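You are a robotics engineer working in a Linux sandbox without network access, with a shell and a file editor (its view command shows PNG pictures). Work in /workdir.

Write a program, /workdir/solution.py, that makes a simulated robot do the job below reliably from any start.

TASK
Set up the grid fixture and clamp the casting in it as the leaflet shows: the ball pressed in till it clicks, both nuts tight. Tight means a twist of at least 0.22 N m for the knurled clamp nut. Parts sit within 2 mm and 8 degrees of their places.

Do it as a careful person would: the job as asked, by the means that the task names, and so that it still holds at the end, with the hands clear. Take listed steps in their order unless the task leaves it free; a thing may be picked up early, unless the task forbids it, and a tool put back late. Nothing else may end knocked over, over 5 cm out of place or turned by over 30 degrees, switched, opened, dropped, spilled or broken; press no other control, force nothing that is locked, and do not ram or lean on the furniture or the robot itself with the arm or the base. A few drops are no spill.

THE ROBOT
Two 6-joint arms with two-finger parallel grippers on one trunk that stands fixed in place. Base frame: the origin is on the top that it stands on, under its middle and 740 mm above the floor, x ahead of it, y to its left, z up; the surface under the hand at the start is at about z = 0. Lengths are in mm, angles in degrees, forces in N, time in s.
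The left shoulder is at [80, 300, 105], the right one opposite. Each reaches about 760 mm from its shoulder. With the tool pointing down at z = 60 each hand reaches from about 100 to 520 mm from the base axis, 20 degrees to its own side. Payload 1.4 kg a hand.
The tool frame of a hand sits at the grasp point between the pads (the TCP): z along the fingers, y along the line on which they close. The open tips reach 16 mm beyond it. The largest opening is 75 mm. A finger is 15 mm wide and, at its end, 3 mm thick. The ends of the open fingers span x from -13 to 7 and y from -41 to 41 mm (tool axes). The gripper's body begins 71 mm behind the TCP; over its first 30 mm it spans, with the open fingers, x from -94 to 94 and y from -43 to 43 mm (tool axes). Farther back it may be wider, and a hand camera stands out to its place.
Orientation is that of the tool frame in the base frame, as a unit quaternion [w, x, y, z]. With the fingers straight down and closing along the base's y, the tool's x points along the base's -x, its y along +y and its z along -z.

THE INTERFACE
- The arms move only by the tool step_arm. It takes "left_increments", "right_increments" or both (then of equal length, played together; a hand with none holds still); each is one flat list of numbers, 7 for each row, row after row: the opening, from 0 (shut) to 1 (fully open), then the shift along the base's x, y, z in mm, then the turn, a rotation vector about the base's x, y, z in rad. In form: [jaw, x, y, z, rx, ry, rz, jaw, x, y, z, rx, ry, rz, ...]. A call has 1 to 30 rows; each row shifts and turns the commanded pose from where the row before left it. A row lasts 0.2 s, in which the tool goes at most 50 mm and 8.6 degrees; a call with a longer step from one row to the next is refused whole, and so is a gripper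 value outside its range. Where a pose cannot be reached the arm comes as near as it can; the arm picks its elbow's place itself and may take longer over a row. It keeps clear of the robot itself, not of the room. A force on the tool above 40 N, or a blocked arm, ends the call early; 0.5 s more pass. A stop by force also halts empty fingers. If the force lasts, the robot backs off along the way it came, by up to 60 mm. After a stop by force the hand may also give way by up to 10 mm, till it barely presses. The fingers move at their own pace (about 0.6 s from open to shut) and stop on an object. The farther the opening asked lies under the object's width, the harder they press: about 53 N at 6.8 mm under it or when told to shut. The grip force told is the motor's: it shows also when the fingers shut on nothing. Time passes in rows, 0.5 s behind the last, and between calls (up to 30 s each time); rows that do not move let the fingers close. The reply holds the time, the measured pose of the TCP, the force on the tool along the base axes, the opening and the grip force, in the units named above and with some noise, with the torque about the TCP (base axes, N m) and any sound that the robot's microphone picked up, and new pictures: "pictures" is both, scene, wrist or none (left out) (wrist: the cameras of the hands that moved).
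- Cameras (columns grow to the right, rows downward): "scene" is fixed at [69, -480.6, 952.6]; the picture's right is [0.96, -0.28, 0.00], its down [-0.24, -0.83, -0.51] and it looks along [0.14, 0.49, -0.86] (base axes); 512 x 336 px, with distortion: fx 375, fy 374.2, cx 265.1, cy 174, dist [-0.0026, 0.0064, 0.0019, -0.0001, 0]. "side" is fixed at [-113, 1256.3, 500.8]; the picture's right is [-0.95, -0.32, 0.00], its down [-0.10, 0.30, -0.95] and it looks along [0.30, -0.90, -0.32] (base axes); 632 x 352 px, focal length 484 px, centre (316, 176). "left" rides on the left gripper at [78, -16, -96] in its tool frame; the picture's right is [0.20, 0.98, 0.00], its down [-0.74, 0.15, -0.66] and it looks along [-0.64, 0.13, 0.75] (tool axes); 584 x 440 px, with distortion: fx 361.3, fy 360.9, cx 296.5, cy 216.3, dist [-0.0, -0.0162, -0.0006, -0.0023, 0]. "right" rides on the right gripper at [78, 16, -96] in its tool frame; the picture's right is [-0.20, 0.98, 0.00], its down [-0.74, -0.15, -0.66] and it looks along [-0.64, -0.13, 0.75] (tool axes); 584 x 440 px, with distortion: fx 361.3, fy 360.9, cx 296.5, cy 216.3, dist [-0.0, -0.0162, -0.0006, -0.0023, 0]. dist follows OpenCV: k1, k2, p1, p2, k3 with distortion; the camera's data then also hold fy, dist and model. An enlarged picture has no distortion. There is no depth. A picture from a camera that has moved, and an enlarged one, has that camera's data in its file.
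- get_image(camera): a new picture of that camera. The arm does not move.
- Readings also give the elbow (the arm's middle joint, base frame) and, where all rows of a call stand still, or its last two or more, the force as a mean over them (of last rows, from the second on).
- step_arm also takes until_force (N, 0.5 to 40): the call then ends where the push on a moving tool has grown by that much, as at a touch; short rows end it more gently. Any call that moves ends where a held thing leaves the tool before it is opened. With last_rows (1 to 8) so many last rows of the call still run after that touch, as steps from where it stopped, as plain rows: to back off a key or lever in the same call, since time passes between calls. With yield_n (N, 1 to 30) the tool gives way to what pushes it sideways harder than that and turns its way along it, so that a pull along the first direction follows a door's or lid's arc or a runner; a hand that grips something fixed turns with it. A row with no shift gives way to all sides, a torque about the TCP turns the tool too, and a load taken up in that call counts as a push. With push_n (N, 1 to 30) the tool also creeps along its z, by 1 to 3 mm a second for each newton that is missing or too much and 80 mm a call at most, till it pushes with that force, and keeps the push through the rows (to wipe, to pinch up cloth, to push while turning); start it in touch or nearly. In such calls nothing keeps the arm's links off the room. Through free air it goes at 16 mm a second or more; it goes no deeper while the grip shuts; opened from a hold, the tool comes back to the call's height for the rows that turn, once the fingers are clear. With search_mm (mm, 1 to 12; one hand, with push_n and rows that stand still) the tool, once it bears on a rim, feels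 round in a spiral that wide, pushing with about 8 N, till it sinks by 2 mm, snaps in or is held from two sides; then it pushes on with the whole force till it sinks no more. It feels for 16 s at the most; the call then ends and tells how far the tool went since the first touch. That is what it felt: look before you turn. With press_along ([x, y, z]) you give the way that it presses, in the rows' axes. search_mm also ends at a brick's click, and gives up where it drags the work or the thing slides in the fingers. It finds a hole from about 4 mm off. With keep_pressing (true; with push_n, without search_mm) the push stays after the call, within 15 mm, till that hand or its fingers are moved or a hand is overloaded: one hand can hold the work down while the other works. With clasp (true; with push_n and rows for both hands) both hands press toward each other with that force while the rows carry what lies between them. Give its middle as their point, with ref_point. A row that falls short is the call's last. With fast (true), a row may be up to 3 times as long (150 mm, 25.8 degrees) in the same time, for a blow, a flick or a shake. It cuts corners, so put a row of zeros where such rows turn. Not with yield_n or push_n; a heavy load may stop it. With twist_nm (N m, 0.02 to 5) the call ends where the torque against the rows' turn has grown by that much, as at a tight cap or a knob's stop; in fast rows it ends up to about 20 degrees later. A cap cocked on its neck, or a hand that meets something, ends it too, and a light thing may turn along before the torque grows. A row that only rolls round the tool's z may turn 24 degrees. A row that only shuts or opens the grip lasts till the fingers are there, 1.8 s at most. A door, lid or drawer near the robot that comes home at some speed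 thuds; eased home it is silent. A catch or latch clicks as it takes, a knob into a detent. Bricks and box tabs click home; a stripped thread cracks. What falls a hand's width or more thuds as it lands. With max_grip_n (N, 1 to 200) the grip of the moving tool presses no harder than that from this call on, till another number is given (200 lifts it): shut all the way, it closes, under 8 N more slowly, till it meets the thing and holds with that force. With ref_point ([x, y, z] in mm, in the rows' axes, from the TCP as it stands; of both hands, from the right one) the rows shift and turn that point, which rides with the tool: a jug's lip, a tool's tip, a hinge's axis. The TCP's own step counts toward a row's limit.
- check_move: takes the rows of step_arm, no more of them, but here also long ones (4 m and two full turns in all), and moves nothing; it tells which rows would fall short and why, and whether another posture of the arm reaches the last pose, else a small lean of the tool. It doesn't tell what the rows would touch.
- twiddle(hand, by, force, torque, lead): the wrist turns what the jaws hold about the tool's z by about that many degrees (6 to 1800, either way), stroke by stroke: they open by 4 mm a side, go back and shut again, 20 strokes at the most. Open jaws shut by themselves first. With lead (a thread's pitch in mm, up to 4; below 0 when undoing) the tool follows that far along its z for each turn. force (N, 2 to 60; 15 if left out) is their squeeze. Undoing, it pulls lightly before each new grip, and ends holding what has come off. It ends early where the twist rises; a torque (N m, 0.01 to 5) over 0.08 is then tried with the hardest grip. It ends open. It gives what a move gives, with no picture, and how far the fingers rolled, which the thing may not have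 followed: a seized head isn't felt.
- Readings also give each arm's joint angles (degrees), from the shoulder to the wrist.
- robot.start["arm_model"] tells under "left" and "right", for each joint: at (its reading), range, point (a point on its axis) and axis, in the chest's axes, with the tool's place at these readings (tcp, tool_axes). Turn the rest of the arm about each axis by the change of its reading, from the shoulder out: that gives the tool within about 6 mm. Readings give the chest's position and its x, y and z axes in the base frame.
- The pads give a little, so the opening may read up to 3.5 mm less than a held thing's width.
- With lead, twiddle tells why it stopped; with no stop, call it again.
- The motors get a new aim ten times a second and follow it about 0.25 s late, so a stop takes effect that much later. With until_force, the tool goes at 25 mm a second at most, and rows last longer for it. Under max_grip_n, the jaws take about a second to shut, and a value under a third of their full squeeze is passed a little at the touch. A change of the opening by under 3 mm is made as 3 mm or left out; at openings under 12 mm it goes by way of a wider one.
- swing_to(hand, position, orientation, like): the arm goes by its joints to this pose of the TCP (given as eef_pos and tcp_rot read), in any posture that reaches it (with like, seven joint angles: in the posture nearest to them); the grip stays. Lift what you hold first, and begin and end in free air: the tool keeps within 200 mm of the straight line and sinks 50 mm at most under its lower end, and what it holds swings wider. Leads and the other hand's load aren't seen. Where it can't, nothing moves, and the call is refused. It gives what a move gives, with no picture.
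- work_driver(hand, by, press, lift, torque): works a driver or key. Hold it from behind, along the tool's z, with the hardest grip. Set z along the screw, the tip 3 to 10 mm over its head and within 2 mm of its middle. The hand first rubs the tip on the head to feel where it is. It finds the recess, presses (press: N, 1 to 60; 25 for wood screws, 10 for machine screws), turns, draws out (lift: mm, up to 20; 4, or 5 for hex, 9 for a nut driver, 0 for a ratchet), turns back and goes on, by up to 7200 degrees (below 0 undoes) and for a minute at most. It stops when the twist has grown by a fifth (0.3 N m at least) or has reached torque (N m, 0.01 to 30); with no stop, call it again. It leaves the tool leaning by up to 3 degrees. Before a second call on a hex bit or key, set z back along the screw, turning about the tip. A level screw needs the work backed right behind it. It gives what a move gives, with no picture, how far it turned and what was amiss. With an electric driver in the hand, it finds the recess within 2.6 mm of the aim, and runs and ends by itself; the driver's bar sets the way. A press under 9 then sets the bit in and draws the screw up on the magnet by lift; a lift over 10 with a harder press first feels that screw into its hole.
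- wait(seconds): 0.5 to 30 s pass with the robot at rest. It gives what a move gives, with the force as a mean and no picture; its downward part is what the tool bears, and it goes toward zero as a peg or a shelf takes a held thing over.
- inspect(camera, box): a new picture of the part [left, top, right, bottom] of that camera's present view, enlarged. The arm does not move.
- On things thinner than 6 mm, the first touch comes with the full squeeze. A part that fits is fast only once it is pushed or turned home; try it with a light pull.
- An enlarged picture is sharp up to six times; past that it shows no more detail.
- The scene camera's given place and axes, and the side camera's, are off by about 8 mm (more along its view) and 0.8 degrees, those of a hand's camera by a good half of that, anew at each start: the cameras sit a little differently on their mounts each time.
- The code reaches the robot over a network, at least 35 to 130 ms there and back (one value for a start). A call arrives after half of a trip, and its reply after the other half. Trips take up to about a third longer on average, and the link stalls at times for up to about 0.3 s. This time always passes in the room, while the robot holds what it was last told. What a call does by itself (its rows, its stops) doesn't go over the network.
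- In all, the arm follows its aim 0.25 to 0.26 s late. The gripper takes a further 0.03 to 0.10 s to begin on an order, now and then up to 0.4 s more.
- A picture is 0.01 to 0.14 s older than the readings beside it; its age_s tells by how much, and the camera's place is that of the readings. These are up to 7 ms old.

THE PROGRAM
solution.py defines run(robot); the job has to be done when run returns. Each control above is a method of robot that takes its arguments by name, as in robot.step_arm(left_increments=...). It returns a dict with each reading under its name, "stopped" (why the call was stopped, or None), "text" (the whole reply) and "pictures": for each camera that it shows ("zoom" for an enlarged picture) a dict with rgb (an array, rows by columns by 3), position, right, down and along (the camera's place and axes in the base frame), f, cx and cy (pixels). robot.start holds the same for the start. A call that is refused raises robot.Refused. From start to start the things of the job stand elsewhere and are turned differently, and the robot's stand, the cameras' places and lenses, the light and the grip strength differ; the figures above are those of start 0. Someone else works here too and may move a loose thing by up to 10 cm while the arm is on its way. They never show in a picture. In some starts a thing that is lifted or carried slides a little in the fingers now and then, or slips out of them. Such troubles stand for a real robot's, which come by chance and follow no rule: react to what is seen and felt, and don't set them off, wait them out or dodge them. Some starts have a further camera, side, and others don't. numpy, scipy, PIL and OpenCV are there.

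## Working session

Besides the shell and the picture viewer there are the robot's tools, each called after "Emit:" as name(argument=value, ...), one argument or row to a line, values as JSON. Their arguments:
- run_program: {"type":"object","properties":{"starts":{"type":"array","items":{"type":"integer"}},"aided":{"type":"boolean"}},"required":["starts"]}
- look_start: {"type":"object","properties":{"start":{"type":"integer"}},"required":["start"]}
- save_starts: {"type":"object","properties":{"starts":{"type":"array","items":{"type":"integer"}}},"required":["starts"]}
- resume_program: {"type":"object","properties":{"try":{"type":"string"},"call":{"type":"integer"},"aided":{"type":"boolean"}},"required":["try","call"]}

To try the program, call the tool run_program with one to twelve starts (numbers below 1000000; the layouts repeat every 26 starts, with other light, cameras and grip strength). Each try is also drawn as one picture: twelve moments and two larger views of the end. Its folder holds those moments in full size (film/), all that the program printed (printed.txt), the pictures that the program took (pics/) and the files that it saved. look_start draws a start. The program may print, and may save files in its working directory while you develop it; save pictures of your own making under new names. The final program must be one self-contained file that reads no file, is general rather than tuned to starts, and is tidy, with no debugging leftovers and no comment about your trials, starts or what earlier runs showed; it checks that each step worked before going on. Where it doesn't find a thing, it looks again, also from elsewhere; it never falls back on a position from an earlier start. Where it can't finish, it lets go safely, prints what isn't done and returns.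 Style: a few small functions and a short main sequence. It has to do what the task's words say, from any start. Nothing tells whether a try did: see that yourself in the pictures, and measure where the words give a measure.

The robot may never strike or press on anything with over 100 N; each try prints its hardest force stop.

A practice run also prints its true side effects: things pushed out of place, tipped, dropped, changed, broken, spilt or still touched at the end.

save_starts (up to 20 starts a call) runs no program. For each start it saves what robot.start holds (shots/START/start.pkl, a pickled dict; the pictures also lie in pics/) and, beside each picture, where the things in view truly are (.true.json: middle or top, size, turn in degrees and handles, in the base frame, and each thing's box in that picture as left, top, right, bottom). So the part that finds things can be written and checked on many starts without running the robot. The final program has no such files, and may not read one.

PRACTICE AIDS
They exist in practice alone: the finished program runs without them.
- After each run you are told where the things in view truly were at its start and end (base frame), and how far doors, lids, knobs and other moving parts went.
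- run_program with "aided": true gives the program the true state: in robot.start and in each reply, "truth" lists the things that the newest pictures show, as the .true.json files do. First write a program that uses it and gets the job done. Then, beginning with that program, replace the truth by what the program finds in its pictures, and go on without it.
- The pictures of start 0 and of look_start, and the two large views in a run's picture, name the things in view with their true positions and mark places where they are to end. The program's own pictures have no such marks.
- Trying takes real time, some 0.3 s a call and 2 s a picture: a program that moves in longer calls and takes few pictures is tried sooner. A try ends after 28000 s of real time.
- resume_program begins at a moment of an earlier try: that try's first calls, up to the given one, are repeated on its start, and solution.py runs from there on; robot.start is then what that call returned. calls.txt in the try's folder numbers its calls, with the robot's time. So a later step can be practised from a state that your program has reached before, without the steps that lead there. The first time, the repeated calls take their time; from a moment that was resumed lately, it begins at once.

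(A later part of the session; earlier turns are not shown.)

```bash
cd /workdir/dev; cat src/10_shapes.py src/20_parts.py src/60_arm.py
```

```text
# ---------------------------------------------------------------- shapes

class Solid:
    """A convex body between two polygons, with the paint that the camera sees."""

    def __init__(self, low, high, paint):
        self.rings, self.paint = np.array([low, high], float), paint
        self.points = self.rings.reshape(-1, 3)
        self.centre, self.top = self.points.mean(0), self.points[:, 2].max()
        self.radius = norm(self.points - self.centre, axis=1).max()
        low, high = self.rings
        sides = np.cross(np.roll(low + high, -1, 0) - low - high, high - low)
        caps = [np.cross(ring[1] - ring[0], ring[2] - ring[1]) for ring in self.rings]
        anchors = np.vstack([low, low[:1], high[:1]])
        normals = unit(np.vstack([sides, *caps]))
        self.normals = normals * np.sign(((anchors - self.centre) * normals).sum(1))[:, None]
        self.offsets = (anchors * self.normals).sum(1)

    def edges(self, eye):
        """The ends of the edges that face the eye, and whether each is on the outline."""
        lit = self.normals @ eye > self.offsets
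        sides, (low, high) = lit[:-2], self.rings
        starts = np.vstack([low, high, low])
        ends = np.vstack([np.roll(low, -1, 0), np.roll(high, -1, 0), high])
        outline = np.r_[sides != lit[-2], sides != lit[-1], sides != np.roll(sides, 1)]
        crease = np.r_[sides & lit[-2], sides & lit[-1], np.zeros(len(low), bool)]
        keep = outline | crease
        return starts[keep], ends[keep], outline[keep]

    def hides(self, points, eye, grow=0.0):
        rate = (eye - points) @ self.normals.T + 1e-12
        limit = (self.offsets + grow - points @ self.normals.T) / rate
        enter = np.where(rate < 0, limit, 0).max(1)
        return np.maximum(enter, 0) < np.where(rate > 0, limit, 1).min(1)

    def moved(self, pose):
        return Solid(*apply(pose, self.rings), self.paint)

    def distance(self, points):
        """At least how far the hull of the points lies outside; they run along the last axis but one."""
        return ((points @ self.normals.T).min(-2) - self.offsets).max(-1)


class Sphere(Solid):
    """A steel ball on the z axis."""

    def __init__(self, radius, z):
        super().__init__(circle(0.8 * radius, z - 0.6 * radius), circle(0.8 * radius, z + 0.6 * radius), "steel")

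    def edges(self, eye):
        axes = np.linalg.svd([eye - self.centre])[2]
        ring = self.centre + circle(self.radius, 0) @ axes[::-1]
        return ring, np.roll(ring, -1, 0), np.ones(len(ring), bool)


def gaps_between(solids, poses, obstacles, far=40.0):
    """For each pose of the solids, the least gap to an obstacle, up to far."""
    gaps, backs = np.full(len(poses), far), inv(poses)
    for solid in solids:
        centres, points = apply(poses, [solid.centre]), apply(poses, solid.points)
        for other in obstacles:
            near = other.distance(centres) - solid.radius < gaps
            if near.any():
                gap = np.maximum(other.distance(points[near]), solid.distance(apply(backs[near], other.points)))
                gaps[near] = np.minimum(gaps[near], gap)
    return gaps


def circle(radius, z, at=(0, 0), count=36):
    angles = np.arange(count) * 2 * np.pi / count
    return np.c_[at[0] + radius * np.cos(angles), at[1] + radius * np.sin(angles), [z] * count]


def rod(radius, low, high, paint="unseen", at=(0, 0), top_radius=None):
    count = 12 if paint == "unseen" else 36
    return Solid(circle(radius, low, at, count), circle(top_radius or radius, high, at, count), paint)


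def prism(outline, low, high, paint="unseen"):
    return Solid(*[np.c_[outline, [z] * len(outline)] for z in (low, high)], paint)


def box(half_x, half_y, low, high, at=(0, 0)):
    return prism(np.array([(1, 1), (-1, 1), (-1, -1), (1, -1)]) * (half_x, half_y) + at, low, high)


def spot(radius, z, paint, at=(0, 0), count=24):
    """A round mark, such as a hole, on a face that looks up."""
    return circle(radius, z, at, count), paint


@dataclass
class Shape:
    solids: list
    spots: list = field(default_factory=list)

    def edge_points(self, eye, screens, spacing):
        """Points on the visible edges, their tangents, a point inside for each, and the paint."""
        groups = []
        for solid in self.solids:
            starts, ends, outline = solid.edges(eye)
            crease = "unseen" if solid.paint in ("unseen", "finger") else "steel"
            groups.append((starts, ends, solid.centre, np.where(outline, solid.paint, crease)))
        for ring, paint in self.spots:
            if eye[2] > ring[0, 2]:
                groups.append((ring, np.roll(ring, -1, 0), ring.mean(0), np.full(len(ring), paint)))
        starts, ends, paints = (np.concatenate([group[i] for group in groups]) for i in (0, 1, 3))
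        insides = np.vstack([np.tile(group[2], (len(group[0]), 1)) for group in groups])
        counts = np.ceil(norm(ends - starts, axis=1) / spacing).astype(int)
        index = np.repeat(np.arange(len(counts)), counts)
        share = (np.arange(len(index)) - (np.cumsum(counts) - counts)[index] + 0.5) / counts[index]
        points = starts[index] + share[:, None] * (ends - starts)[index]
        seen = paints[index] != "unseen"
        for solid in self.solids:
            seen[seen] = ~solid.hides(points[seen], eye, -0.1)
        for solid in screens:
            seen[seen] = ~solid.hides(points[seen], eye, 0.7)
        index = index[seen]
        return points[seen], unit(ends - starts)[index], insides[index], paints[index]


# ---------------------------------------------------------------- the things

PITCH, TOP, SHANK = 30.0, 22.0, 14.0
RINGS = {"yellow": [(-2, 0), (0, -1), (2, 0)], "blue": [(-1, 1), (1, 1)],
         "red": [(-4, 0), (4, 0)], "green": [(3, -2)]}
STUDS, STUD_TOP = [(-3, 0), (3, 0)], 42.0
HOLES = np.array([(i, j) for i in range(-4, 5) for j in range(-2, 3) if (i, j) not in STUDS])
PLATE = Shape([box(140, 80, -TOP, 0), box(162, 11, -TOP, -13)]
              + [rod(4.2, 0, STUD_TOP, at=PITCH * np.array(at)) for at in STUDS],
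              [spot(5.1, 0, "dark", at, 16) for at in PITCH * HOLES])
TABLE, BLOCK = box(2000, 2000, -200, 0), box(95, 46, 0, 18)
WALL, CLUTTER = box(2000, 200, -TOP, 900, (0, 610)), box(2000, 2000, 0, 85)
STANDS = [rod(62, 0, 70), rod(45, 0, 600, at=(-15, 0))] + [
    solid for y in (300, -300) for solid in (rod(75, 0, 170, at=(60, y)), box(37, 101, 0, 8, (60, y)))]
UPPER_ARM, FOREARM = box(60, 62, -264, 30), box(60, 40, -30, 275, (-30, 0))
WRIST = box(65, 32, -215, -135, (-32, 0))


def tent(half_width):
    """A standing card such as the leaflet; its foot lies along x and it leans towards y."""
    return Solid(box(half_width, 100, 0, 1, (0, 100)).rings[0],
                 box(half_width, 35, 270, 271, (0, 165)).rings[0], "unseen")


@dataclass(eq=False)
class Kind:
    """A sort of part. Its frame's z is up and its origin lies on the face that it is seated on."""
    name: str
    paint: str
    shape: Shape
    hull: list
    rests: list        # the poses in which it can lie on the bench
    places: list       # its poses on the plate
    width: float       # between the fingers
    grip: tuple        # the point between the fingertips
    entry: float       # how far above its place it first meets something
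    round: bool = True

    @property
    def opening(self):
        """The least opening that is safe round the part."""
        return self.width + (18 if self is STRAP else 8)


def peg(name, paint, radius, height, head):
    """A part with a steel shank for a ringed hole, a painted body and a steel head."""
    top = max(solid.top for solid in head) + 3 * (paint == "green")
    solids = [rod(4, -SHANK, 1 - SHANK, "steel", top_radius=5), rod(5, 1 - SHANK, 0, "steel"),
              rod(radius, 0, height, paint), *head]
    rests = [shift(0, 0, SHANK), shift(0, 0, radius) @ turn(1, np.pi / 2)]
    if paint == "yellow":
        rests.append(shift(0, 0, top) @ DOWN)
    return Kind(name, paint, Shape(solids), [rod(5, -SHANK, 0), rod(radius, 0, top)], rests,
                [shift(PITCH * i, PITCH * j, 0) for i, j in RINGS[paint]], 2 * radius, (0, 0, 7), SHANK)


def mirrored(half):
    return half + [(x, -y) for x, y in half[::-1]]


FLANGE = [(y, x) for x, y in mirrored([(-41, 18), (-13, 71), (13, 71), (41, 38)])]
BAR = mirrored([(-41, 12), (22, 12), (34, 6)])
PAD = peg("rest pad", "yellow", 11, 11.2, [rod(8.3, 11.2, 13.7, "steel")])
PIN = peg("locating pin", "blue", 9, 13, [rod(4, 13, 24.5, "steel"), rod(4, 24.5, 27, "steel", top_radius=1.5)])
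POST = peg("heel post", "red", 9, 21, [rod(4, 21, 27, "steel"), rod(4, 27, 29, "steel", top_radius=2.7)])
BALL = peg("tooling ball", "green", 9, 12.2, [rod(3.6, 12.2, 19, "steel"), Sphere(8, 26)])
CASTING = Kind("casting", "dark",
               Shape([prism(FLANGE, 0, 8, "dark"), rod(22, 8, 26, "dark")],
                     [spot(15, 26, "dark"), spot(21.8, 26, "bright", count=36)]
                     + [spot(radius, 8, paint, (x, 30)) for x in (-30, 30)
                        for radius, paint in ((4.4, "dark"), (8.2, "bright"))]),
               [prism(FLANGE, 0, 8), rod(22, 8, 26)], [np.eye(4)], [shift(0, 0, 14)], 44, (0, 0, 16), 13, False)
STRAP = Kind("strap clamp", "dark", Shape([prism(BAR, 0, 12, "dark")], [spot(4.6, 12, "dark", (x, 0)) for x in (-30, 0)]),
             [prism(BAR, 0, 12)], [np.eye(4)], [shift(-90, 0, 21), shift(90, 0, 21) @ turn(2, np.pi)],
             24, (-10, 0, 7), STUD_TOP - 21, False)
NUT = Kind("clamp nut", "brass", Shape([rod(9.9, 0, 8.5, "brass"), rod(15.8, 8.5, 19.3, "brass")], [spot(4.3, 20, "dark")]),
           [rod(16, 0, 20)], [np.eye(4), shift(0, 0, 16) @ turn(1, np.pi / 2), shift(0, 0, 20) @ DOWN],
           [shift(-90, 0, 40), shift(90, 0, 40)], 32, (0, 0, 14), STUD_TOP - 40)
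PEGS = [PAD, PIN, POST, BALL]
KINDS = PEGS + [CASTING, STRAP, NUT]


@dataclass(eq=False)
class Part:
    kind: Kind
    pose: np.ndarray
    support: float = 0.0
    place: np.ndarray = None  # on the plate, once the part is seated
    done: bool = False        # seen in its place, and pressed in or tightened if need be

    @property
    def seated(self):
        return self.place is not None

    @property
    def body(self):
        return apply(self.pose, self.kind.grip)

    @property
    def hull(self):
        return [solid.moved(self.pose) for solid in self.kind.hull]


def fingers(width):
    """The two fingers in the tool frame."""
    solids = []
    for side in (1, -1):
        rings = [[(x, side * (width / 2 + y), z) for x, y in
                  ((front, inner), (front, outer), (back, outer), (back, inner))]
                 for z, back, front, inner, outer in
                 ((16, -6, 6.5, 0, 3), (-9, -28, 7, 0.7, 7.5), (-40, -55, 7.5, 1.7, 18),
                  (-49, -75, 7.5, 2, 21), (-53, -95, 7.5, 2, 22))]
        solids += [Solid(low, high, "unseen" if low[0][2] < 0 else "finger")
                   for low, high in zip(rings, rings[1:])]
    return solids


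def hand(side, width):
    """The fingers, the gripper's body, its motor and the camera on its stalk."""
    return fingers(width) + [box(51, max(42, width / 2 + 22), -86, -53, (-44, 0)),
                             rod(30, -200, -86, at=(-44, 0)), box(55, 10, -127, -100, (30, -10 * side)),
                             rod(16, -121, -91, at=(87, -18 * side))]


# ---------------------------------------------------------------- moving an arm

DITHER = DEG * np.array([0.5, 1, -1, 1, 0.8, 0.5])  # about the joints' dead bands
OPEN, HOVER = 75.0, 42.0


def raised(tool, heights):
    return shift(np.multiply.outer(heights, Z)) @ tool


class Arm:
    """One arm: its last readings, its motors' aim and the part that it holds."""

    def __init__(self, robot, side, calibration):
        self.robot, self.side, self.calibration = robot, side, calibration
        self.name = "left" if side > 0 else "right"
        self.reading, self.opening, self.clicked = robot.start, OPEN, False
        self.part, self.held = None, None  # held is the part's pose in the tool frame
        self.aim, self.rest = self.joints, DEG * np.array([65 * side, -15, 88, 76, 0, 0])
        self.gains = balance(robot.start["pictures"][self.name]["rgb"])

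    def read(self, key):
        return np.array(self.reading[f"{self.name}_{key}"], float)

    @property
    def errors(self):
        return self.calibration.errors(self.side)

    @property
    def joints(self):
        pose = shift(self.read("eef_pos"))
        pose[:3, :3] = Rotation.from_quat(np.roll(self.read("tcp_rot"), -1)).as_matrix()
        return joints_for(self.side, pose, 1.0)

    @property
    def lead(self):
        return np.clip((self.aim - self.joints) / (0.3 * DEG), -1, 1)

    @property
    def tool(self):
        return true_tool(self.side, self.errors, self.joints, self.lead)

    @property
    def load(self):
        return [solid.moved(self.held) for solid in self.part.kind.hull] if self.part else []

    def grips(self, kind):
        return abs(self.read("grip_width") - kind.width + 0.5) < 3.5 and self.read("grip_force") > 10

    def joints_at(self, tools):
        q = joints_for(self.side, inv(true_base(self.side, self.errors)) @ tools)
        return q - joint_errors(self.errors, q)

    def parked(self):
        """The room that the arm takes at rest, with a margin."""
        elbow, _, tool = links(self.side, self.rest)
        return [box(65, 65, -264, 55).moved(elbow), box(125, 75, -215, 35, (0, 0)).moved(tool),
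                box(85, 65, -55, 300, (-30, 0)).moved(elbow @ turn(1, self.rest[2]))]

    def gaps(self, q, obstacles, opening=None, load=None):
        """How far the arm, its hand and its load stay from the obstacles at each row of joint angles."""
        tools, elbows = true_tool(self.side, self.errors, q), links(self.side, q)[0]
        solids = hand(self.side, opening or self.opening) + (self.load if load is None else load)
        return np.min([gaps_between(solids, tools, obstacles),
                       gaps_between(solids, inv(elbows) @ tools, [UPPER_ARM]),
                       gaps_between([WRIST], tools @ shift(-44, 0, 0) @ turn(2, -q[:, 5]), obstacles),
                       gaps_between([FOREARM], elbows @ turn(1, q[:, 2]), obstacles)], 0)

    def call(self, control, **arguments):
        try:
            self.reading = {**self.reading, **getattr(self.robot, control)(**arguments)}
        except self.robot.Refused as refusal:
            raise Trouble(f"the {self.name} arm refused: {refusal}") from None
        self.clicked |= any(sound in self.reading["text"] for sound in ("snap", "click"))

    def rows(self, stations, step=35.0):
        """Rows of joint angles from the present aim through the stations."""
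        rows = [self.aim]
        for q in stations:
            poses = links(self.side, np.linspace(rows[-1], q, 9))[2]
            rates = 8 * np.array([difference(*pair) for pair in zip(poses[1:], poses)])
            count = max(norm(rates[:, :3], axis=1).max() / step, norm(rates[:, 3:], axis=1).max() / (7.5 * DEG))
            rows.extend(np.linspace(rows[-1], q, int(count) + 2)[1:])
        return np.array(rows[1:])

    def play(self, rows):
        """Steps through rows of joint angles."""
        if not np.isfinite(rows).all():
            raise Trouble(f"the {self.name} arm can't reach that far")
        for first in range(0, len(rows), 30):
            poses = links(self.side, np.vstack([self.aim, rows[first:first + 30]]))[2]
            steps = [[self.opening / OPEN, *difference(*pair)] for pair in zip(poses[1:], poses)]
            self.call("step_arm", pictures="none", **{f"{self.name}_increments": np.ravel(steps).tolist()})
            if self.reading["stopped"] or "out of reach" in self.reading["text"]:
                self.aim = self.joints
                raise Trouble(f"the {self.name} arm: {self.reading['stopped'] or 'a pose was out of reach'}")
            self.aim = rows[first:first + 30][-1]

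    def set_jaws(self, opening):
        self.opening = opening
        self.play(np.array([self.aim] * 4))

    def travel(self, goal, obstacles):
        """Goes to these joint angles, with the arm raised or bent aside as the obstacles need."""
        needed = min(25, self.gaps(np.array([self.aim, goal]), obstacles).min() - 1)
        lifts = np.outer([0, 6, 12, 20, 30], [0, -1, 0, 0, 0, 0])
        sizes = np.outer(np.linspace(8, 30, 80), [0.5, 1, 1, 1, 0.5, 0])
        gap, route = -np.inf, None
        for detour in DEG * np.vstack([lifts, CHANCE.normal(size=(80, 6)) * sizes]):
            ends = np.clip([self.aim + detour, goal + detour], *(LIMITS + [[4 * DEG], [-4 * DEG]]))
            stations = [*ends, goal] if detour.any() else [goal]
            rows = self.rows(stations, 15)
            if joint_room(rows).min() >= min(0, joint_room(self.aim)):
                gap, route = max((gap, route), (self.gaps(rows, obstacles).min(), stations), key=lambda way: way[0])
            if gap >= needed:
                break
        if gap < min(needed, 8):
            raise Trouble(f"the {self.name} hand has no free way")
        self.play(self.rows(route + [goal]))

    def glide(self, tools, shake=1.0, tail=8):
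        """Follows the poses with a tremor that overcomes the joints' friction and dies away at the end."""
        goals = self.joints_at(np.array(tools))
        shakes = np.r_[[shake] * len(goals), np.linspace(shake, 0.35, tail), 0]
        shakes *= (-1) ** np.arange(len(shakes))
        rows = np.vstack([goals, [goals[-1]] * (tail + 1)]) + shakes[:, None] * DITHER
        self.play(np.vstack([self.rows([goals[0]], 10)[:-1], rows]) if np.isfinite(rows).all() else rows)

    def settle(self, tool, tolerance=np.inf):
        """Comes to rest at a near pose in free air, and takes the rest as the new aim."""
        for _ in range(3):
            self.glide([tool], 1.4, 19)
            self.aim = self.joints
            if norm(self.tool[:3, 3] - tool[:3, 3]) < tolerance:
                break

    def slide(self, tool, start, end, **style):
        """Glides straight up or down between two heights over a pose."""
        self.glide(raised(tool, np.linspace(start, end, int(abs(end - start) / 5) + 2)[1:]), **style)

    def rise(self):
        """Lifts the hand clear, as far as the arm reaches straight up."""
        tools = raised(self.tool, np.linspace(0, HOVER, 8))
        room = joint_room(self.joints_at(tools))
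        self.glide(tools[:max(1, np.cumprod(room >= min(room[0], DEG)).sum())], tail=3)

    def let_go(self, opening):
        self.part = None
        self.set_jaws(min(opening, OPEN))
        self.rise()

    def look(self):
        self.call("get_image", camera=self.name)
        return self.picture(self.reading["pictures"][self.name])

    def close_up(self, part):
        """An enlarged picture of a part."""
        whole = self.picture(self.robot.start["pictures"][self.name])
        span = 3 * max(solid.radius for solid in part.kind.hull) + 25
        half = whole.size / 2 * np.clip(span * whole.scale(part.body) / whole.size[1], 1 / 6, 1)
        middle = np.clip(whole.project(part.body), half, whole.size - half)
        self.call("inspect", camera=self.name, box=np.r_[middle - half, middle + half].round().astype(int).tolist())
        return self.picture(self.reading["pictures"]["zoom"])

    def picture(self, data):
        picture = Picture(data, self.gains)
        picture.side, picture.joints, picture.width = self.side, (self.joints, self.lead), self.read("grip_width")
        return self.calibration.place(picture)
```

```bash
cd /workdir/dev; cat src/70_cell.py src/80_plan.py
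```

```text
# ---------------------------------------------------------------- looking round the bench

def grid(*ranges):
    """Every combination of the values, as one flat array for each range."""
    return [values.ravel() for values in np.meshgrid(*ranges, indexing="ij")]


class Cell:
    """Both arms and all that is known of the bench."""

    def __init__(self, robot):
        self.calibration = Calibration()
        self.arms = [Arm(robot, side, self.calibration) for side in (1, -1)]
        self.floors, self.parts, self.busy_at = [TABLE], [], None
        # Until they are seen, the things on the bench and behind it are given ample room.
        self.furniture = [box(400, 2000, 0, 300, (785, 0)).moved(turn(2, angle) @ shift(120 * abs(angle), 0, 0))
                          for angle in (-0.8, 0, 0.8)] + [CLUTTER]

    @property
    def plate(self):
        return self.calibration.plate()

    def hulls(self, but=None):
        return [solid for part in self.parts if part is not but for solid in part.hull]

    def obstacles(self, arm, but=None):
        return self.floors + STANDS + self.furniture + self.hulls(but) + self.other(arm).parked()

    def other(self, arm):
        return self.arms[arm.side > 0]

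    def level(self, points):
        """The height of the bench, the plate or the block under these points."""
        flat = points[..., None, :] * [1, 1, 0]
        return np.max([(floor.distance(flat) < 1e-6) * floor.top for floor in self.floors], 0)

    def hover(self, arm, tool, height=HOVER):
        """Brings a hand to rest straight over a pose."""
        self.go(arm, arm.joints_at(raised(tool, height)))
        arm.settle(raised(tool, height))

    def park(self, arm):
        if np.abs(arm.aim - arm.rest).max() > 5 * DEG:
            arm.travel(arm.rest, self.obstacles(arm))

    def go(self, arm, q):
        """Parks the other arm and takes this one to the joint angles."""
        self.park(self.other(arm))
        arm.travel(q, self.obstacles(arm))

    def viewpoints(self, arm, point, distance):
        """Joint angles at which the hand's camera sees the point, and how slanted each view is."""
        azimuth, slant, spin = grid(DEG * np.arange(0, 360, 30), DEG * np.array([8, 20, 32, 44, 55]),
                                    DEG * np.arange(0, 360, 20))
        cameras = shift(point) @ turn(2, azimuth) @ turn(1, slant) @ shift(0, 0, distance) @ DOWN @ turn(2, spin)
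        q = arm.joints_at(cameras @ turn(0, -14 * DEG) @ inv(true_mount(arm.side, arm.errors)))
        keep = (joint_room(q) > 6 * DEG) & (q[:, 2] > 45 * DEG) & (np.abs(q[:, [0, 4]]) < [1.9, 1.1]).all(1)
        for solid in STANDS:
            keep &= ~solid.hides(cameras[:, :3, 3], point + 30 * Z, 15)
        keep[keep] = arm.gaps(q[keep], self.obstacles(arm)) > 30
        return q[keep], slant[keep]

    def look_at(self, point):
        """A picture of this point by whichever hand sees it well, or None."""
        offers = [(abs(slant / DEG - 22) + 8 * norm(q - arm.aim) + 0.1 * distance + 10 * CHANCE.random(), arm, q)
                  for arm in self.arms for distance in (340, 420)
                  for q, slant in zip(*self.viewpoints(arm, point, distance))]
        return self.photograph(*min(offers, key=lambda offer: offer[0])[1:]) if offers else None

    def photograph(self, arm, q):
        """A picture from these joint angles, or None. If it shows the plate, it adds to the calibration."""
        arm.opening = OPEN
        try:
            self.go(arm, q)
            arm.play(np.array([q] * 3))
        except Trouble:
            note("no photo")
            return None
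        picture = arm.look()
        guess = spot_plate(picture)
        if guess is not None:
            fit = fit_pose(picture, PLATE, guess, [5] * 3 + [2 * DEG] * 3, 1.5)
            note("plate", arm.name, round(fit.support, 2), fit.count, tw(fit.pose, self.plate))
            if fit.support > 0.6:
                self.calibration.add_view(picture, fit)
        return self.calibration.place(picture)

    def find_plate(self):
        for x, y in itertools.product((350, 250, 450), (-100, 100, -300, 300)):
            self.look_at(np.array([x, y, 0.0]))
            if self.calibration.plate_known:
                self.furniture = [WALL.moved(self.plate), tent(700).moved(self.plate @ shift(0, 110, -TOP)), CLUTTER]
                return
        raise Trouble("the plate is not to be seen")

    def calibrate(self, arm):
        """Views the plate from postures that differ as much as they can."""
        q = np.vstack([self.viewpoints(arm, self.plate[:3, 3], distance)[0] for distance in (240, 300, 360, 420)])
        novelty, pictures = 100 - norm(q - arm.aim, axis=1), []
        while len(q) and len(self.calibration.views[arm.side]) < 7 and len(pictures) < 12:
            chosen = q[novelty.argmax()]
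            novelty = np.minimum(novelty, norm((q - chosen) * [2, 1, 1, 1, 1, 0.7], axis=1))
            pictures.append(self.photograph(arm, chosen))
        return [picture for picture in pictures if picture]

    def sweep(self, start, pictures=()):
        """Yields pictures of every stretch of the bench that those given don't show, from the start outwards."""
        spots = apply(self.plate, CHART[5:-25:10, 2::10].reshape(-1, 3))
        reach = np.hypot(spots[:, 0] - 60, np.abs(spots[:, 1]) - 300)
        spots = spots[(reach > 90) & (reach < 660) & (norm(spots, axis=1) > 90) & (spots[:, 0] > 0)]
        for picture in pictures:
            spots = spots[~picture.shows(spots, STANDS, 30)]
        while len(spots):
            gaps = norm(spots - spots[norm(spots - start, axis=1).argmin()], axis=1)
            picture = self.look_at(spots[gaps < 200].mean(0))
            note("sweep", len(spots), spots[gaps < 200].mean(0), picture and picture.side)
            spots = spots[(gaps > 50) & ~(picture.shows(spots, STANDS, 30) if picture else gaps < 100)]
            if picture:
                yield picture

    def chart(self, picture, points, screens):
        """The picture's colours at points of the plate's frame, and whether each point is seen."""
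        points = apply(self.plate, points)
        return picture.sample(picture.project(points)), picture.shows(points, screens)

    def find_furniture(self, pictures):
        """Places the leaflet and the wooden block."""
        plate = [solid.moved(self.plate) for solid in PLATE.solids]
        paper = wood = 0
        for picture in pictures:
            colours, seen = self.chart(picture, CHART, STANDS + plate)
            paper += seen * (1.5 * greyness(colours) - 0.5)
            colours, seen = self.chart(picture, CHART + BLOCK.top * Z, STANDS + plate)
            wood += seen * (2 * likeness(colours, "wood") - 1)
        blocks = match_outline(np.clip(wood, -1, 1), BLOCK, DEG * np.arange(0, 180, 2), 0.7)
        feet = match_outline(np.clip(paper, -1, 1), box(210, 50, 0, 1, (0, 50)), DEG * np.arange(-30, 31), 0.4)
        note("furniture", [(pose[:2, 3], heading(pose[:, 0]) / DEG) for pose in [*blocks[:1], *feet[:1]]])
        self.floors = [TABLE, plate[0]] + [BLOCK.moved(self.plate @ pose) for pose in blocks[:1]]
        self.furniture = [WALL.moved(self.plate), *plate[1:]] + [tent(215).moved(self.plate @ pose) for pose in feet[:1]]

    def round_parts(self, picture, screens):
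        """Yields the parts that are told by their colour."""
        rings = apply(self.plate, [place[:3, 3] for kind in PEGS for place in kind.places])
        for kind in PEGS + [NUT]:
            for pixel in blobs(picture, kind.paint):
                guesses = []
                for floor in self.floors:
                    point = picture.on_level([pixel], floor.top + 12)
                    charted = (np.abs(apply(inv(self.plate), point)[0, :2]) < -CHART[0, 0, :2]).all()
                    if charted and self.level(point) == floor.top and picture.shows(point, screens, 12):
                        guesses += postures(kind, picture, pixel, floor.top)
                if guesses and norm(picture.on_level(pixel, TOP) - rings, axis=1).min() > 11:
                    yield best_fit(picture, kind, guesses, 4)

    def dark_parts(self, picture, screens):
        """Yields the parts that are grey against the bench, or dark against the plate or the block."""
        levels = self.level(apply(self.plate, CHART))
        colours, seen = self.chart(picture, CHART + np.multiply.outer(levels + 10, Z), screens)
        value = colours.max(2)
        lightest = cv2.dilate(value * ((levels > 0) & seen), np.ones((31, 31)))
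        dark = np.where(levels > 0, np.clip(6 - 10 * value / (lightest + 1), -1, 1), greyness(colours))
        for kind in (CASTING, STRAP):
            for pose in self.plate @ match_outline(seen * dark, kind.hull[0], DEG * np.arange(0, 180, 10), 0.9):
                yield best_fit(picture, kind, [raised(pose, self.level(pose[:3, 3]))], 7)

    def take_stock(self, picture):
        """Brings the loose parts up to date with a picture."""
        screens = STANDS + self.furniture + self.floors[1:] + self.other(picture).parked()
        screens += [solid for part in self.parts if part.seated for solid in part.hull]
        for part in self.parts:
            if not part.seated and picture.shows(part.body[None] + 3 * Z, screens + self.hulls(part), 30):
                part.support *= 1 if best_fit(picture, part.kind, [part.pose], 6).support > 0.3 else 0.7
        self.parts = [part for part in self.parts if part.seated or part.support > 0.4]
        for new in [*self.round_parts(picture, screens), *self.dark_parts(picture, screens)]:
            old = min(self.parts, key=lambda part: norm(part.body - new.body), default=None)
            if old is None or norm(old.body - new.body) > (17 if old.kind.round else 25):
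                self.parts += [new] * int(new.support > 0.5)
            elif not old.seated and new.support > old.support and new.kind is old.kind:
                old.pose, old.support = new.pose, new.support
            elif not old.seated and new.support > old.support:
                self.parts[self.parts.index(old)] = new

    def survey(self):
        """Calibrates the arms on the plate and finds everything on the bench."""
        for arm in self.arms:
            arm.play(arm.rows([np.r_[arm.aim[0], arm.rest[1:]], arm.rest]))
        self.find_plate()
        pictures = [picture for arm in self.arms[::-1] for picture in self.calibrate(arm)]
        self.calibration.pin_plate()
        self.busy_at = self.plate[:3, 3]
        pictures += self.sweep(2000 * Y, [self.calibration.place(picture) for picture in pictures])
        self.find_furniture([self.calibration.place(picture) for picture in pictures])
        for picture in pictures:
            self.take_stock(picture)
        note("stock", *[f"\n   {p.kind.name} {p.support:.2f} {p.body} {p.pose[2, 2]:.0f}" for p in self.parts])

    def free_places(self, kind):
        return [place for place in kind.places if not any(part.place is place for part in self.parts)]

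    def unfinished(self):
        return [part for part in self.parts if part.seated and not part.done]

    def finished(self, kind):
        return sum(part.kind is kind and part.done for part in self.parts) == len(kind.places)

    def loose(self, kind):
        """The best attested loose parts of a kind, as many as are still needed."""
        parts = [part for part in self.parts if part.kind is kind and not part.seated]
        return sorted(parts, key=lambda part: -part.support)[:len(self.free_places(kind))]

    def search(self, kind):
        """Looks for missing parts of a kind, from where a hand was last busy outwards."""
        start = self.busy_at * [1, 1, 0]
        pictures = itertools.chain(filter(None, map(self.look_at, [start] * 2)), self.sweep(start))
        while len(self.loose(kind)) < len(self.free_places(kind)) and (picture := next(pictures, None)):
            self.take_stock(picture)


# ---------------------------------------------------------------- choosing grips

TILTS, SPINS = DEG * np.arange(-175, 185, 5), DEG * np.arange(0, 360, 10)


def grip_pose(kind, tilt, spin):
    """The tool in the part's frame. A tilt turns it about the line on which the fingers close."""
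    bend = np.sin(2 * np.abs(tilt))[..., None]
    return (shift(kind.grip + 2 * bend * Z) @ turn(2, spin) @ turn(1, tilt) @ DOWN
            @ shift((-11 - 1.5 * np.abs(bend)) * Z))


def elbow_room(cell, arm, part, pose, q):
    """The gaps of a hand that is open round the part at this pose; it may all but touch what the part rests on."""
    under = [floor for floor in cell.floors if floor.top == cell.level(pose[:3, 3])]
    beside = [solid for solid in cell.obstacles(arm, part) if solid not in under]
    under += [CASTING.hull[0].moved(pose)] * (part.kind is CASTING)
    return np.minimum(arm.gaps(q, beside, part.kind.opening, []), 3 * arm.gaps(q, under, part.kind.opening, []) + 6)


def grip_costs(cell, part, pose, hover=HOVER):
    """How awkward each arm, tilt and spin is with the part at this pose; inf where it can't be."""
    tools = pose @ grip_pose(part.kind, *grid(TILTS, SPINS))
    upright = (tools[:, 2, 2] < -0.5) & (np.abs(tools[:, 2, 1]) < 0.36)
    costs = np.full((2, len(tools)), np.inf)
    for arm, row in zip(cell.arms, costs):
        q, above = (arm.joints_at(raised(tools[upright], z)) for z in (0, hover))
        room = np.minimum(joint_room(q), joint_room(above)) / DEG
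        index, q, room = (values[room > 2] for values in (np.flatnonzero(upright), q, room))
        gaps = elbow_room(cell, arm, part, pose, q)
        row[index] = np.where(gaps > -3, 80 / np.clip(gaps, 0.5, 16) - 40 * np.minimum(gaps, 0)
                              + 40 / np.minimum(room, 12)
                              + 12 * (1 + tools[index, 2, 2]) + 40 * np.abs(tools[index, 2, 1])
                              + 0.5 * np.abs(q[:, 5]), np.inf)
    return costs.reshape(2, len(TILTS), len(SPINS))


def spin_costs(kind):
    """The cost of gripping with one spin and putting down with another.

    A round part needs no certain spin. A strap that is gripped askew turns into line with the fingers.
    """
    skew = np.abs(wrapped(SPINS[:, None] - SPINS))
    if kind is STRAP:
        return np.where((skew < 35 * DEG) & (np.abs(np.sin(SPINS)) < 0.01), 50 * skew, np.inf)
    return np.where(kind.round | (skew < DEG), 0, np.inf)


def stopovers(cell, part):
    """Free poses on the bench or the plate where the part can be put down for a new grip."""
    kind, poses = part.kind, []
    spots = [(x, y, -TOP) for x in range(-240, 241, 60) for y in (-150, -215)]
    for x, y, z in spots + [(x, y, 0) for x in (-105, -45, 15) for y in (-45, 45)]:
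        for lying, rest in enumerate(kind.rests[:2]):
            turns = [0] if kind.round and not lying else np.arange(8) * np.pi / 4
            poses += [cell.plate @ shift(x, y, z) @ turn(2, angle) @ rest for angle in turns if lying or z < 0]
    poses = np.array(poses)
    return poses[gaps_between(kind.hull, raised(poses, 8), cell.obstacles(cell.arms[0], part)) > 7]


@dataclass
class Leg:
    """One carry: which arm grips which part how, and where it puts it."""
    cost: float
    arm: Arm
    part: Part
    grip: np.ndarray     # the tool in the part's frame, before the fingers shut
    release: np.ndarray  # the tool in the target's frame
    target: np.ndarray
    place: np.ndarray    # the target in the plate's frame; None for a stopover


def plan_leg(cell, part, place, stops, whim):
    """The first carry of the best way to the place with up to so many stopovers; whim varies the choice."""
    kind, spins = part.kind, spin_costs(part.kind)
    targets = [cell.plate @ place, *(stopovers(cell, part) if stops else [])]
    costs = np.array([grip_costs(cell, part, pose, HOVER if index else kind.entry + 25)
                      for index, pose in enumerate(targets)])
    costs += whim * CHANCE.random(costs.shape)
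    onward = np.r_[0, np.full(len(targets) - 1, np.inf)]
    for _ in range(stops):
        putting = (costs + onward[:, None, None, None]).min(0)
        onward[1:] = (costs[1:] + (putting[:, :, None] + spins).min(-1)).min((1, 2, 3))
        onward[1:] += [10 + 15 * (cell.level(pose[:3, 3]) > 0) for pose in targets[1:]]
    putting = costs + onward[:, None, None, None]
    taking = grip_costs(cell, part, part.pose) + whim * CHANCE.random(costs.shape[1:])
    total = taking[..., None] + spins + putting.min(0)[:, :, None]
    side, tilt, first, last = np.unravel_index(total.argmin(), total.shape)
    stop = putting[:, side, tilt, last].argmin()
    return Leg(total.min(), cell.arms[side], part, grip_pose(kind, TILTS[tilt], SPINS[first]),
               grip_pose(kind, TILTS[tilt], SPINS[last]), targets[stop], None if stop else place)


def choose_leg(cell, kind, whim):
    """The best next carry for any loose part of this kind."""
    loose = cell.loose(kind)
    astray = [part for part in loose if cell.floors[1].distance(part.body[None] * [1, 1, 0]) < 0]
    pairs = list(itertools.product(astray or loose, cell.free_places(kind)))
    if not pairs:
        raise Trouble(f"no loose {kind.name} is to be seen")
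    legs = [plan_leg(cell, part, place, 0, whim) for part, place in pairs]
    for part, place in pairs:
        if min(leg.cost for leg in legs) > 70 + 2 * whim:
            legs.append(plan_leg(cell, part, place, 2, whim))
    leg = min(legs, key=lambda leg: leg.cost)
    note("leg", kind.name, np.round(leg.cost), leg.arm.name, "from", leg.part.body, round(leg.part.pose[2, 2]), "tilt", round(np.arccos(-(leg.part.pose @ leg.grip)[2, 2]) / DEG), "to", leg.target[:3, 3], round(leg.target[2, 2]), "tilt", round(np.arccos(-(leg.target @ leg.release)[2, 2]) / DEG))
    if leg.cost == np.inf:
        cell.busy_at = leg.part.body
        cell.parts.remove(leg.part)
        raise Trouble(f"the {kind.name} can't be gripped where it lies")
    return leg
```

```bash
cd /workdir/dev; cat src/85_carry.py src/90_job.py
```

```text
# ---------------------------------------------------------------- measuring at close range

def spun_like(kind, pose, other):
    """The same pose; that of a round part is spun about its axis to lie nearest to the other."""
    between = inv(pose) @ other
    return pose @ turn(2, kind.round * np.arctan2(between[1, 0] - between[0, 1], between[0, 0] + between[1, 1]))


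def sight_loose(cell, arm, part):
    """Measures a loose part from the hand that hovers over it."""
    expected, part.support = part.pose, 0.45
    cell.take_stock(arm.look())
    if part in cell.parts:
        picture = arm.close_up(part)
        picture.screens += cell.floors[1:] + cell.hulls(part)
        guesses = [shift(x, y, 0) @ part.pose for x, y in itertools.product((0, -6, 6), repeat=2)]
        seen = best_fit(picture, part.kind, guesses, 4)
        note("loose", part.kind.name, round(part.support, 2), round(seen.support, 2), tw(spun_like(part.kind, seen.pose, expected), expected))
        if seen.support > 0.3:
            part.pose, part.support = spun_like(part.kind, seen.pose, expected), max(seen.support, 0.6)
            return
        cell.parts.remove(part)
    raise Trouble(f"the {part.kind.name} is no longer where it was")


def sight_plate(cell, arm):
    """The plate's pose as this hand sees it, which takes out what is left of the arm's errors."""
    picture = arm.look()
    picture.screens += [solid.moved(picture.tool) for solid in arm.load] + cell.hulls()
    fit = fit_pose(picture, PLATE, cell.plate, [3] * 3 + [0.5 * DEG] * 3, 5)
    note("  plate", round(fit.support, 2), fit.count, tw(fit.pose, cell.plate))
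    return fit.pose if fit.support > 0.5 and fit.count > 30 else cell.plate


def sight_held(arm):
    """Measures how the part sits in the fingers, where it may have slid."""
    kind = arm.part.kind
    if not arm.grips(kind):
        raise Trouble(f"the {kind.name} has slipped out")
    picture = arm.close_up(Part(kind, arm.tool @ arm.held))
    best, pads = Fit(picture.tool @ arm.held, 0.2), picture.tool @ shift(11 * Z)
    for drop, swing in itertools.product((0, 5, 10), DEG * np.array([0, -12, 12])):
        guess = raised(pads @ turn(1, swing) @ shift(-11 * Z) @ arm.held, -drop)
        fit = fit_pose(picture, kind.shape, guess, [2, 1, 2, DEG, 4 * DEG, DEG], 3, picture.tool)
        if fit.support - 0.08 * bool(drop or swing) > best.support:
            best = fit
    note("  held", round(best.support, 2), best.count, tw(inv(picture.tool) @ best.pose, arm.held))
    arm.held = inv(picture.tool) @ best.pose


def sight_seated(cell, arm, part):
    """Measures a part at its place; gives that place as the hand sees it, and the part's offset from it."""
    plate, picture = sight_plate(cell, arm), arm.close_up(part)
    to_local = plate @ inv(cell.plate)
    picture.screens += [solid.moved(plate) for solid in PLATE.solids]
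    picture.screens += [solid.moved(to_local) for solid in cell.hulls(part)]
    slack = [1, 1, 4, DEG, DEG, STILL if part.kind.round else 2 * DEG]
    fit = max((fit_pose(picture, part.kind.shape, raised(to_local @ part.pose, z), slack) for z in (0, 4, 9)),
              key=lambda fit: fit.support)
    part.pose, part.support = inv(to_local) @ fit.pose if fit.support > 0.45 else part.pose, fit.support
    note("  seated", part.kind.name, round(fit.support, 2), fit.count, tw(inv(plate @ part.place) @ fit.pose, np.eye(4)))
    return plate @ part.place, (inv(plate @ part.place) @ fit.pose)[:3, 3]


def sits_well(part, offset):
    return part.support > 0.3 and norm(offset[:2]) < 2 and offset[2] < (5 if part.kind is BALL else 2.5)


def confirm(cell, part, arm=None):
    """Makes sure, from several sides if need be, that a part sits in its place; if not, it counts as loose."""
    for _ in range(3):
        if not arm and (picture := cell.look_at(part.body)):
            arm = cell.arms[picture.side < 0]
        if arm and sits_well(part, sight_seated(cell, arm, part)[1]):
            part.done = part.kind not in (BALL, NUT)
            return
        arm = None
    part.place = None
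    if part.support < 0.5:
        cell.parts.remove(part)
    raise Trouble(f"the {part.kind.name} did not sit in its place")


# ---------------------------------------------------------------- carrying

def roomy_opening(cell, arm, part, pose, tool):
    """The opening that shares the room between the part and its neighbours; None if there is none."""
    q = arm.joints_at(tool[None])
    gap = elbow_room(cell, arm, part, pose, q)[0] if joint_room(q)[0] > 0 else -np.inf
    return part.kind.opening + np.clip(gap - 2, -2, 10) if gap > -3.5 else None


def take(cell, leg):
    """Picks the part up; False if it turns out to lie otherwise than planned."""
    arm, part, planned = leg.arm, leg.part, leg.part.pose
    arm.opening, cell.busy_at = OPEN, part.body
    cell.hover(arm, planned @ leg.grip)
    sight_loose(cell, arm, part)
    tool, moved = part.pose @ leg.grip, difference(part.pose, planned)
    opening = roomy_opening(cell, arm, part, part.pose, tool)
    if not opening or norm(moved[:3]) > 12 or norm(moved[3:]) > 12 * DEG:
        return False
    arm.opening = opening
    arm.slide(tool, HOVER, 0, shake=1.1)
    note("  at grip", round(opening), tw(arm.tool, tool), arm.read("wrist_force"))
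    arm.set_jaws(0)
    if not arm.grips(part.kind):
        raise Trouble(f"the fingers missed the {part.kind.name}")
    held = inv(arm.tool) @ tool @ inv(leg.release)
    arm.part, arm.held = part, shift(-apply(held, part.kind.grip) * Y) @ held
    cell.parts.remove(part)
    arm.play(arm.joints_at(raised(tool, np.linspace(0, HOVER, 5)[1:])))
    return True


def line_up(cell, leg, height):
    """The tool pose that brings the part onto its target, measured from this height over it."""
    arm = leg.arm
    arm.settle(raised(leg.target @ leg.release, height))
    sight_held(arm)
    target = leg.target if leg.place is None else sight_plate(cell, arm) @ leg.place
    pose = spun_like(leg.part.kind, target, leg.target @ leg.release @ arm.held)
    return pose @ inv(arm.held)


def insert(cell, leg):
    """Feels the part into its place with a light push and a small spiral."""
    arm, entry, turns = leg.arm, leg.part.kind.entry, np.arange(20)
    spiral = turn(2, 2.4 * turns)[:, :3, 0] * np.sqrt(np.clip((turns - 3) / 9, 0, 1))[:, None]
    heights = np.linspace(entry + 4, max(entry - 13, -3), len(turns))
    for width in (1.6, 2, 2.5, 3, 3.5):
        tool = line_up(cell, leg, entry + 20)
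        arm.settle(raised(tool, entry + 4), 0.7)
        note("  over", tw(arm.tool, raised(tool, entry + 4)))
        arm.glide(shift(width * spiral) @ raised(tool, heights), tail=2)
        note("  down", tw(arm.tool, tool), arm.read("wrist_force"))
        if difference(arm.tool, tool)[2] < max(entry - 3, 3):
            arm.glide(raised(tool, np.linspace(heights[-1], -3, 8)), 0.9, 2)
            note("  home", tw(arm.tool, tool), arm.read("wrist_force"))
            if difference(arm.tool, tool)[2] < 4.5 + 2 * (leg.part.kind is BALL):
                return
        arm.slide(tool, heights[-1], entry + 15, tail=1)
    raise Trouble(f"the {leg.part.kind.name} did not go into its place")


def book(cell, leg):
    """Notes that the part has left the hand and should now be at its target."""
    leg.part.pose, leg.part.place, cell.busy_at = leg.target, leg.place, leg.arm.tool[:3, 3]
    cell.parts.append(leg.part)
    leg.arm.part = None


def put(cell, leg):
    """Takes the held part to its target and lets go of it there."""
    arm, part, tool = leg.arm, leg.part, leg.target @ leg.release
    if leg.place is None:
        cell.go(arm, arm.joints_at(raised(tool, HOVER)))
        tool = line_up(cell, leg, 25)
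        arm.slide(tool, 25, -2)
    else:
        cell.go(arm, arm.joints_at(raised(tool, part.kind.entry + 25)))
        insert(cell, leg)
    opening = roomy_opening(cell, arm, part, leg.target, tool) or part.kind.opening
    book(cell, leg)
    arm.let_go(opening)


def carry(cell, leg):
    """Makes one leg of a part's way; a part that can't be delivered is put back."""
    if take(cell, leg):
        origin = leg.part.pose @ leg.grip @ inv(leg.release)
        try:
            put(cell, leg)
        except Trouble:
            if leg.arm.part and leg.arm.grips(leg.part.kind):
                leg.arm.rise()
                put(cell, replace(leg, target=origin, place=None))
            elif leg.arm.part and norm((leg.arm.tool - leg.target)[:2, 3]) < 25:
                book(cell, leg)
            raise
        if leg.part.seated:
            confirm(cell, leg.part, leg.arm)


# ---------------------------------------------------------------- pressing and screwing

SEAT, TIGHT, THREAD = -7.0, 0.37, 1.25  # the nut's last offset, the twist as read, and the pitch


def press_home(cell, ball):
    """Presses on top of the ball, with the fingertips a little apart, till it clicks."""
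    costs = grip_costs(cell, ball, raised(ball.pose, 30)) + 60 * np.abs(TILTS)[:, None] + CHANCE.random((2, 1, 36))
    side, tilt, spin = np.unravel_index(costs.argmin(), costs.shape)
    arm, touch = cell.arms[side], shift(0, 0, 26) @ turn(2, SPINS[spin]) @ turn(1, TILTS[tilt]) @ DOWN @ shift(-23.4 * Z)
    arm.opening = OPEN
    cell.hover(arm, ball.pose @ touch, 20)
    tool = sight_seated(cell, arm, ball)[0] @ touch
    arm.opening = 6
    arm.settle(raised(tool, 5), 0.7)
    for depth in range(0, 90, 5):
        arm.glide(raised(tool, [2.5 - depth, -depth]), 0.6, 2)
        note("  press", depth, tw(arm.tool, tool), arm.read("wrist_force"), arm.read("grip_width"))
        off = difference(arm.tool, tool)
        if arm.clicked or arm.read("wrist_force")[2] > 32 or norm(off[:3]) > 6:
            break
    arm.slide(tool, -depth, HOVER, tail=2)
    confirm(cell, ball, arm)
    ball.done = any(arm.clicked for arm in cell.arms)
    if not ball.done:
        raise Trouble("the ball did not click")


def best_stroke(cell, nut):
    """The arm and the grips, five degrees apart, of a long clockwise stroke round the nut."""
    spins, offers = DEG * np.arange(720, -1, -5), []
    for arm, tilt in itertools.product(cell.arms, DEG * np.arange(-30, 31, 5)):
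        grips = grip_pose(NUT, np.full(len(spins), tilt), spins)
        q, above = (arm.joints_at(raised(cell.plate @ nut.place @ grips, z)) for z in (SEAT, HOVER))
        free = np.minimum(joint_room(q), joint_room(above)) > 5 * DEG
        free[free] = arm.gaps(q[free], cell.obstacles(arm, nut), NUT.width + 20) > 3
        for first, end in np.flatnonzero(np.diff(np.r_[0, free, 0])).reshape(-1, 2):
            spare = max(0, end - first - 40) // 2
            offers.append((min(end - first, 40) - 0.5 * abs(tilt) / DEG + CHANCE.random(), arm, grips[first + spare:end - spare]))
    if not offers:
        raise Trouble("no hand can turn the nut")
    return max(offers, key=lambda offer: offer[0])[1:]


def firm_stroke(arm, tools):
    """Turns on in small steps while feeling the twist; gives the last step and the greatest twist."""
    step, twists = 0, [0.0]
    while step < len(tools) - 1 and twists[-1] < TIGHT:
        ahead = tools[step + 1:step + (4 if max(twists[-3:]) < 0.13 else 2)]
        arm.play(arm.joints_at(np.array([*ahead, ahead[-1], ahead[-1]])))
        step += len(ahead)
        twists.append(arm.read("wrist_torque")[2])
        note("    firm", step, twists[-1], tw(arm.tool, tools[step]), arm.read("grip_width"))
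        if norm(difference(arm.tool, tools[step])[:3]) > 4 or not arm.grips(NUT):
            break
    return step, max(twists)


def tighten(cell, nut):
    """Runs a nut down its stud, stroke by stroke, and tightens it."""
    arm, grips = best_stroke(cell, nut)
    note("stroke", arm.name, len(grips), np.round(np.arccos(-grips[0, 2, 2]) / DEG))
    arm.opening, firm = NUT.width + 20, 0
    cell.hover(arm, nut.pose @ grips[0])
    place, offset = sight_seated(cell, arm, nut)
    arm.slide(raised(place, offset[2]) @ grips[0], HOVER, 0, shake=1.1)
    for turns in np.arange(0, 12, len(grips) / 72):
        tools, twist = raised(place, offset[2]) @ grips, 0.0
        if turns > 3 and offset[2] > -0.5:
            nut.place = None
            raise Trouble("the nut did not take the thread")
        arm.set_jaws(0)
        if not arm.grips(NUT) or not sits_well(nut, offset):
            raise Trouble("the nut is not where it should be")
        if offset[2] - SEAT > 0.8 + THREAD * len(grips) / 72:
            step = len(tools) - 1
            arm.glide(raised(tools, -2), 0.6, 1)
        else:
            step, twist = firm_stroke(arm, tools)
        arm.set_jaws(NUT.width + 20)
        arm.glide(tools[step::-1], 0.7, 6)
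        arm.aim = arm.joints
        place, offset = sight_seated(cell, arm, nut)
        firm += (twist >= TIGHT) + (twist >= 0.28)
        if firm >= 2 and offset[2] - SEAT < 1:
            nut.done = True
            return arm.rise()
    raise Trouble("the nut did not come tight")


# ---------------------------------------------------------------- the job

def recover(cell):
    """After a trouble, takes the busy hand clear and looks again at what it was working on."""
    for arm in cell.arms:
        if arm.part:
            cell.busy_at = arm.tool[:3, 3]
        if arm.part or arm.gaps(arm.joints[None], cell.floors + cell.hulls()).min() < 25:
            with suppress(Trouble):
                arm.let_go(arm.read("grip_width") + 10)
    for part in cell.unfinished():
        with suppress(Trouble):
            confirm(cell, part)


def advance(cell, kind, whim):
    """Does the next thing that the parts of this kind need."""
    unfinished = cell.unfinished()
    if unfinished:
        (press_home if kind is BALL else tighten)(cell, unfinished[0])
    else:
        cell.search(kind)
        carry(cell, choose_leg(cell, kind, whim))


def fit_all(cell, kind):
    """Fits every part of a kind; after each trouble the grips are varied more."""
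    troubles = []
    for _ in range(30):
        if len(troubles) < 10 and not cell.finished(kind):
            try:
                advance(cell, kind, 3 * len(troubles))
            except Trouble as trouble:
                note("TROUBLE", trouble)
                troubles.append(trouble)
                recover(cell)
    if not cell.finished(kind):
        raise troubles[-1] if troubles else Trouble(f"the {kind.name} did not reach its place")


def run(robot):
    cell = Cell(robot)
    try:
        cell.survey()
        for kind in KINDS:
            fit_all(cell, kind)
        print("The fixture is set up and the casting is clamped.")
    except Trouble as trouble:
        print(f"Stopped: {trouble}. Not done:", ", ".join(kind.name for kind in KINDS if not cell.finished(kind)))
    for arm in cell.arms:
        with suppress(Trouble):
            cell.park(arm)
```

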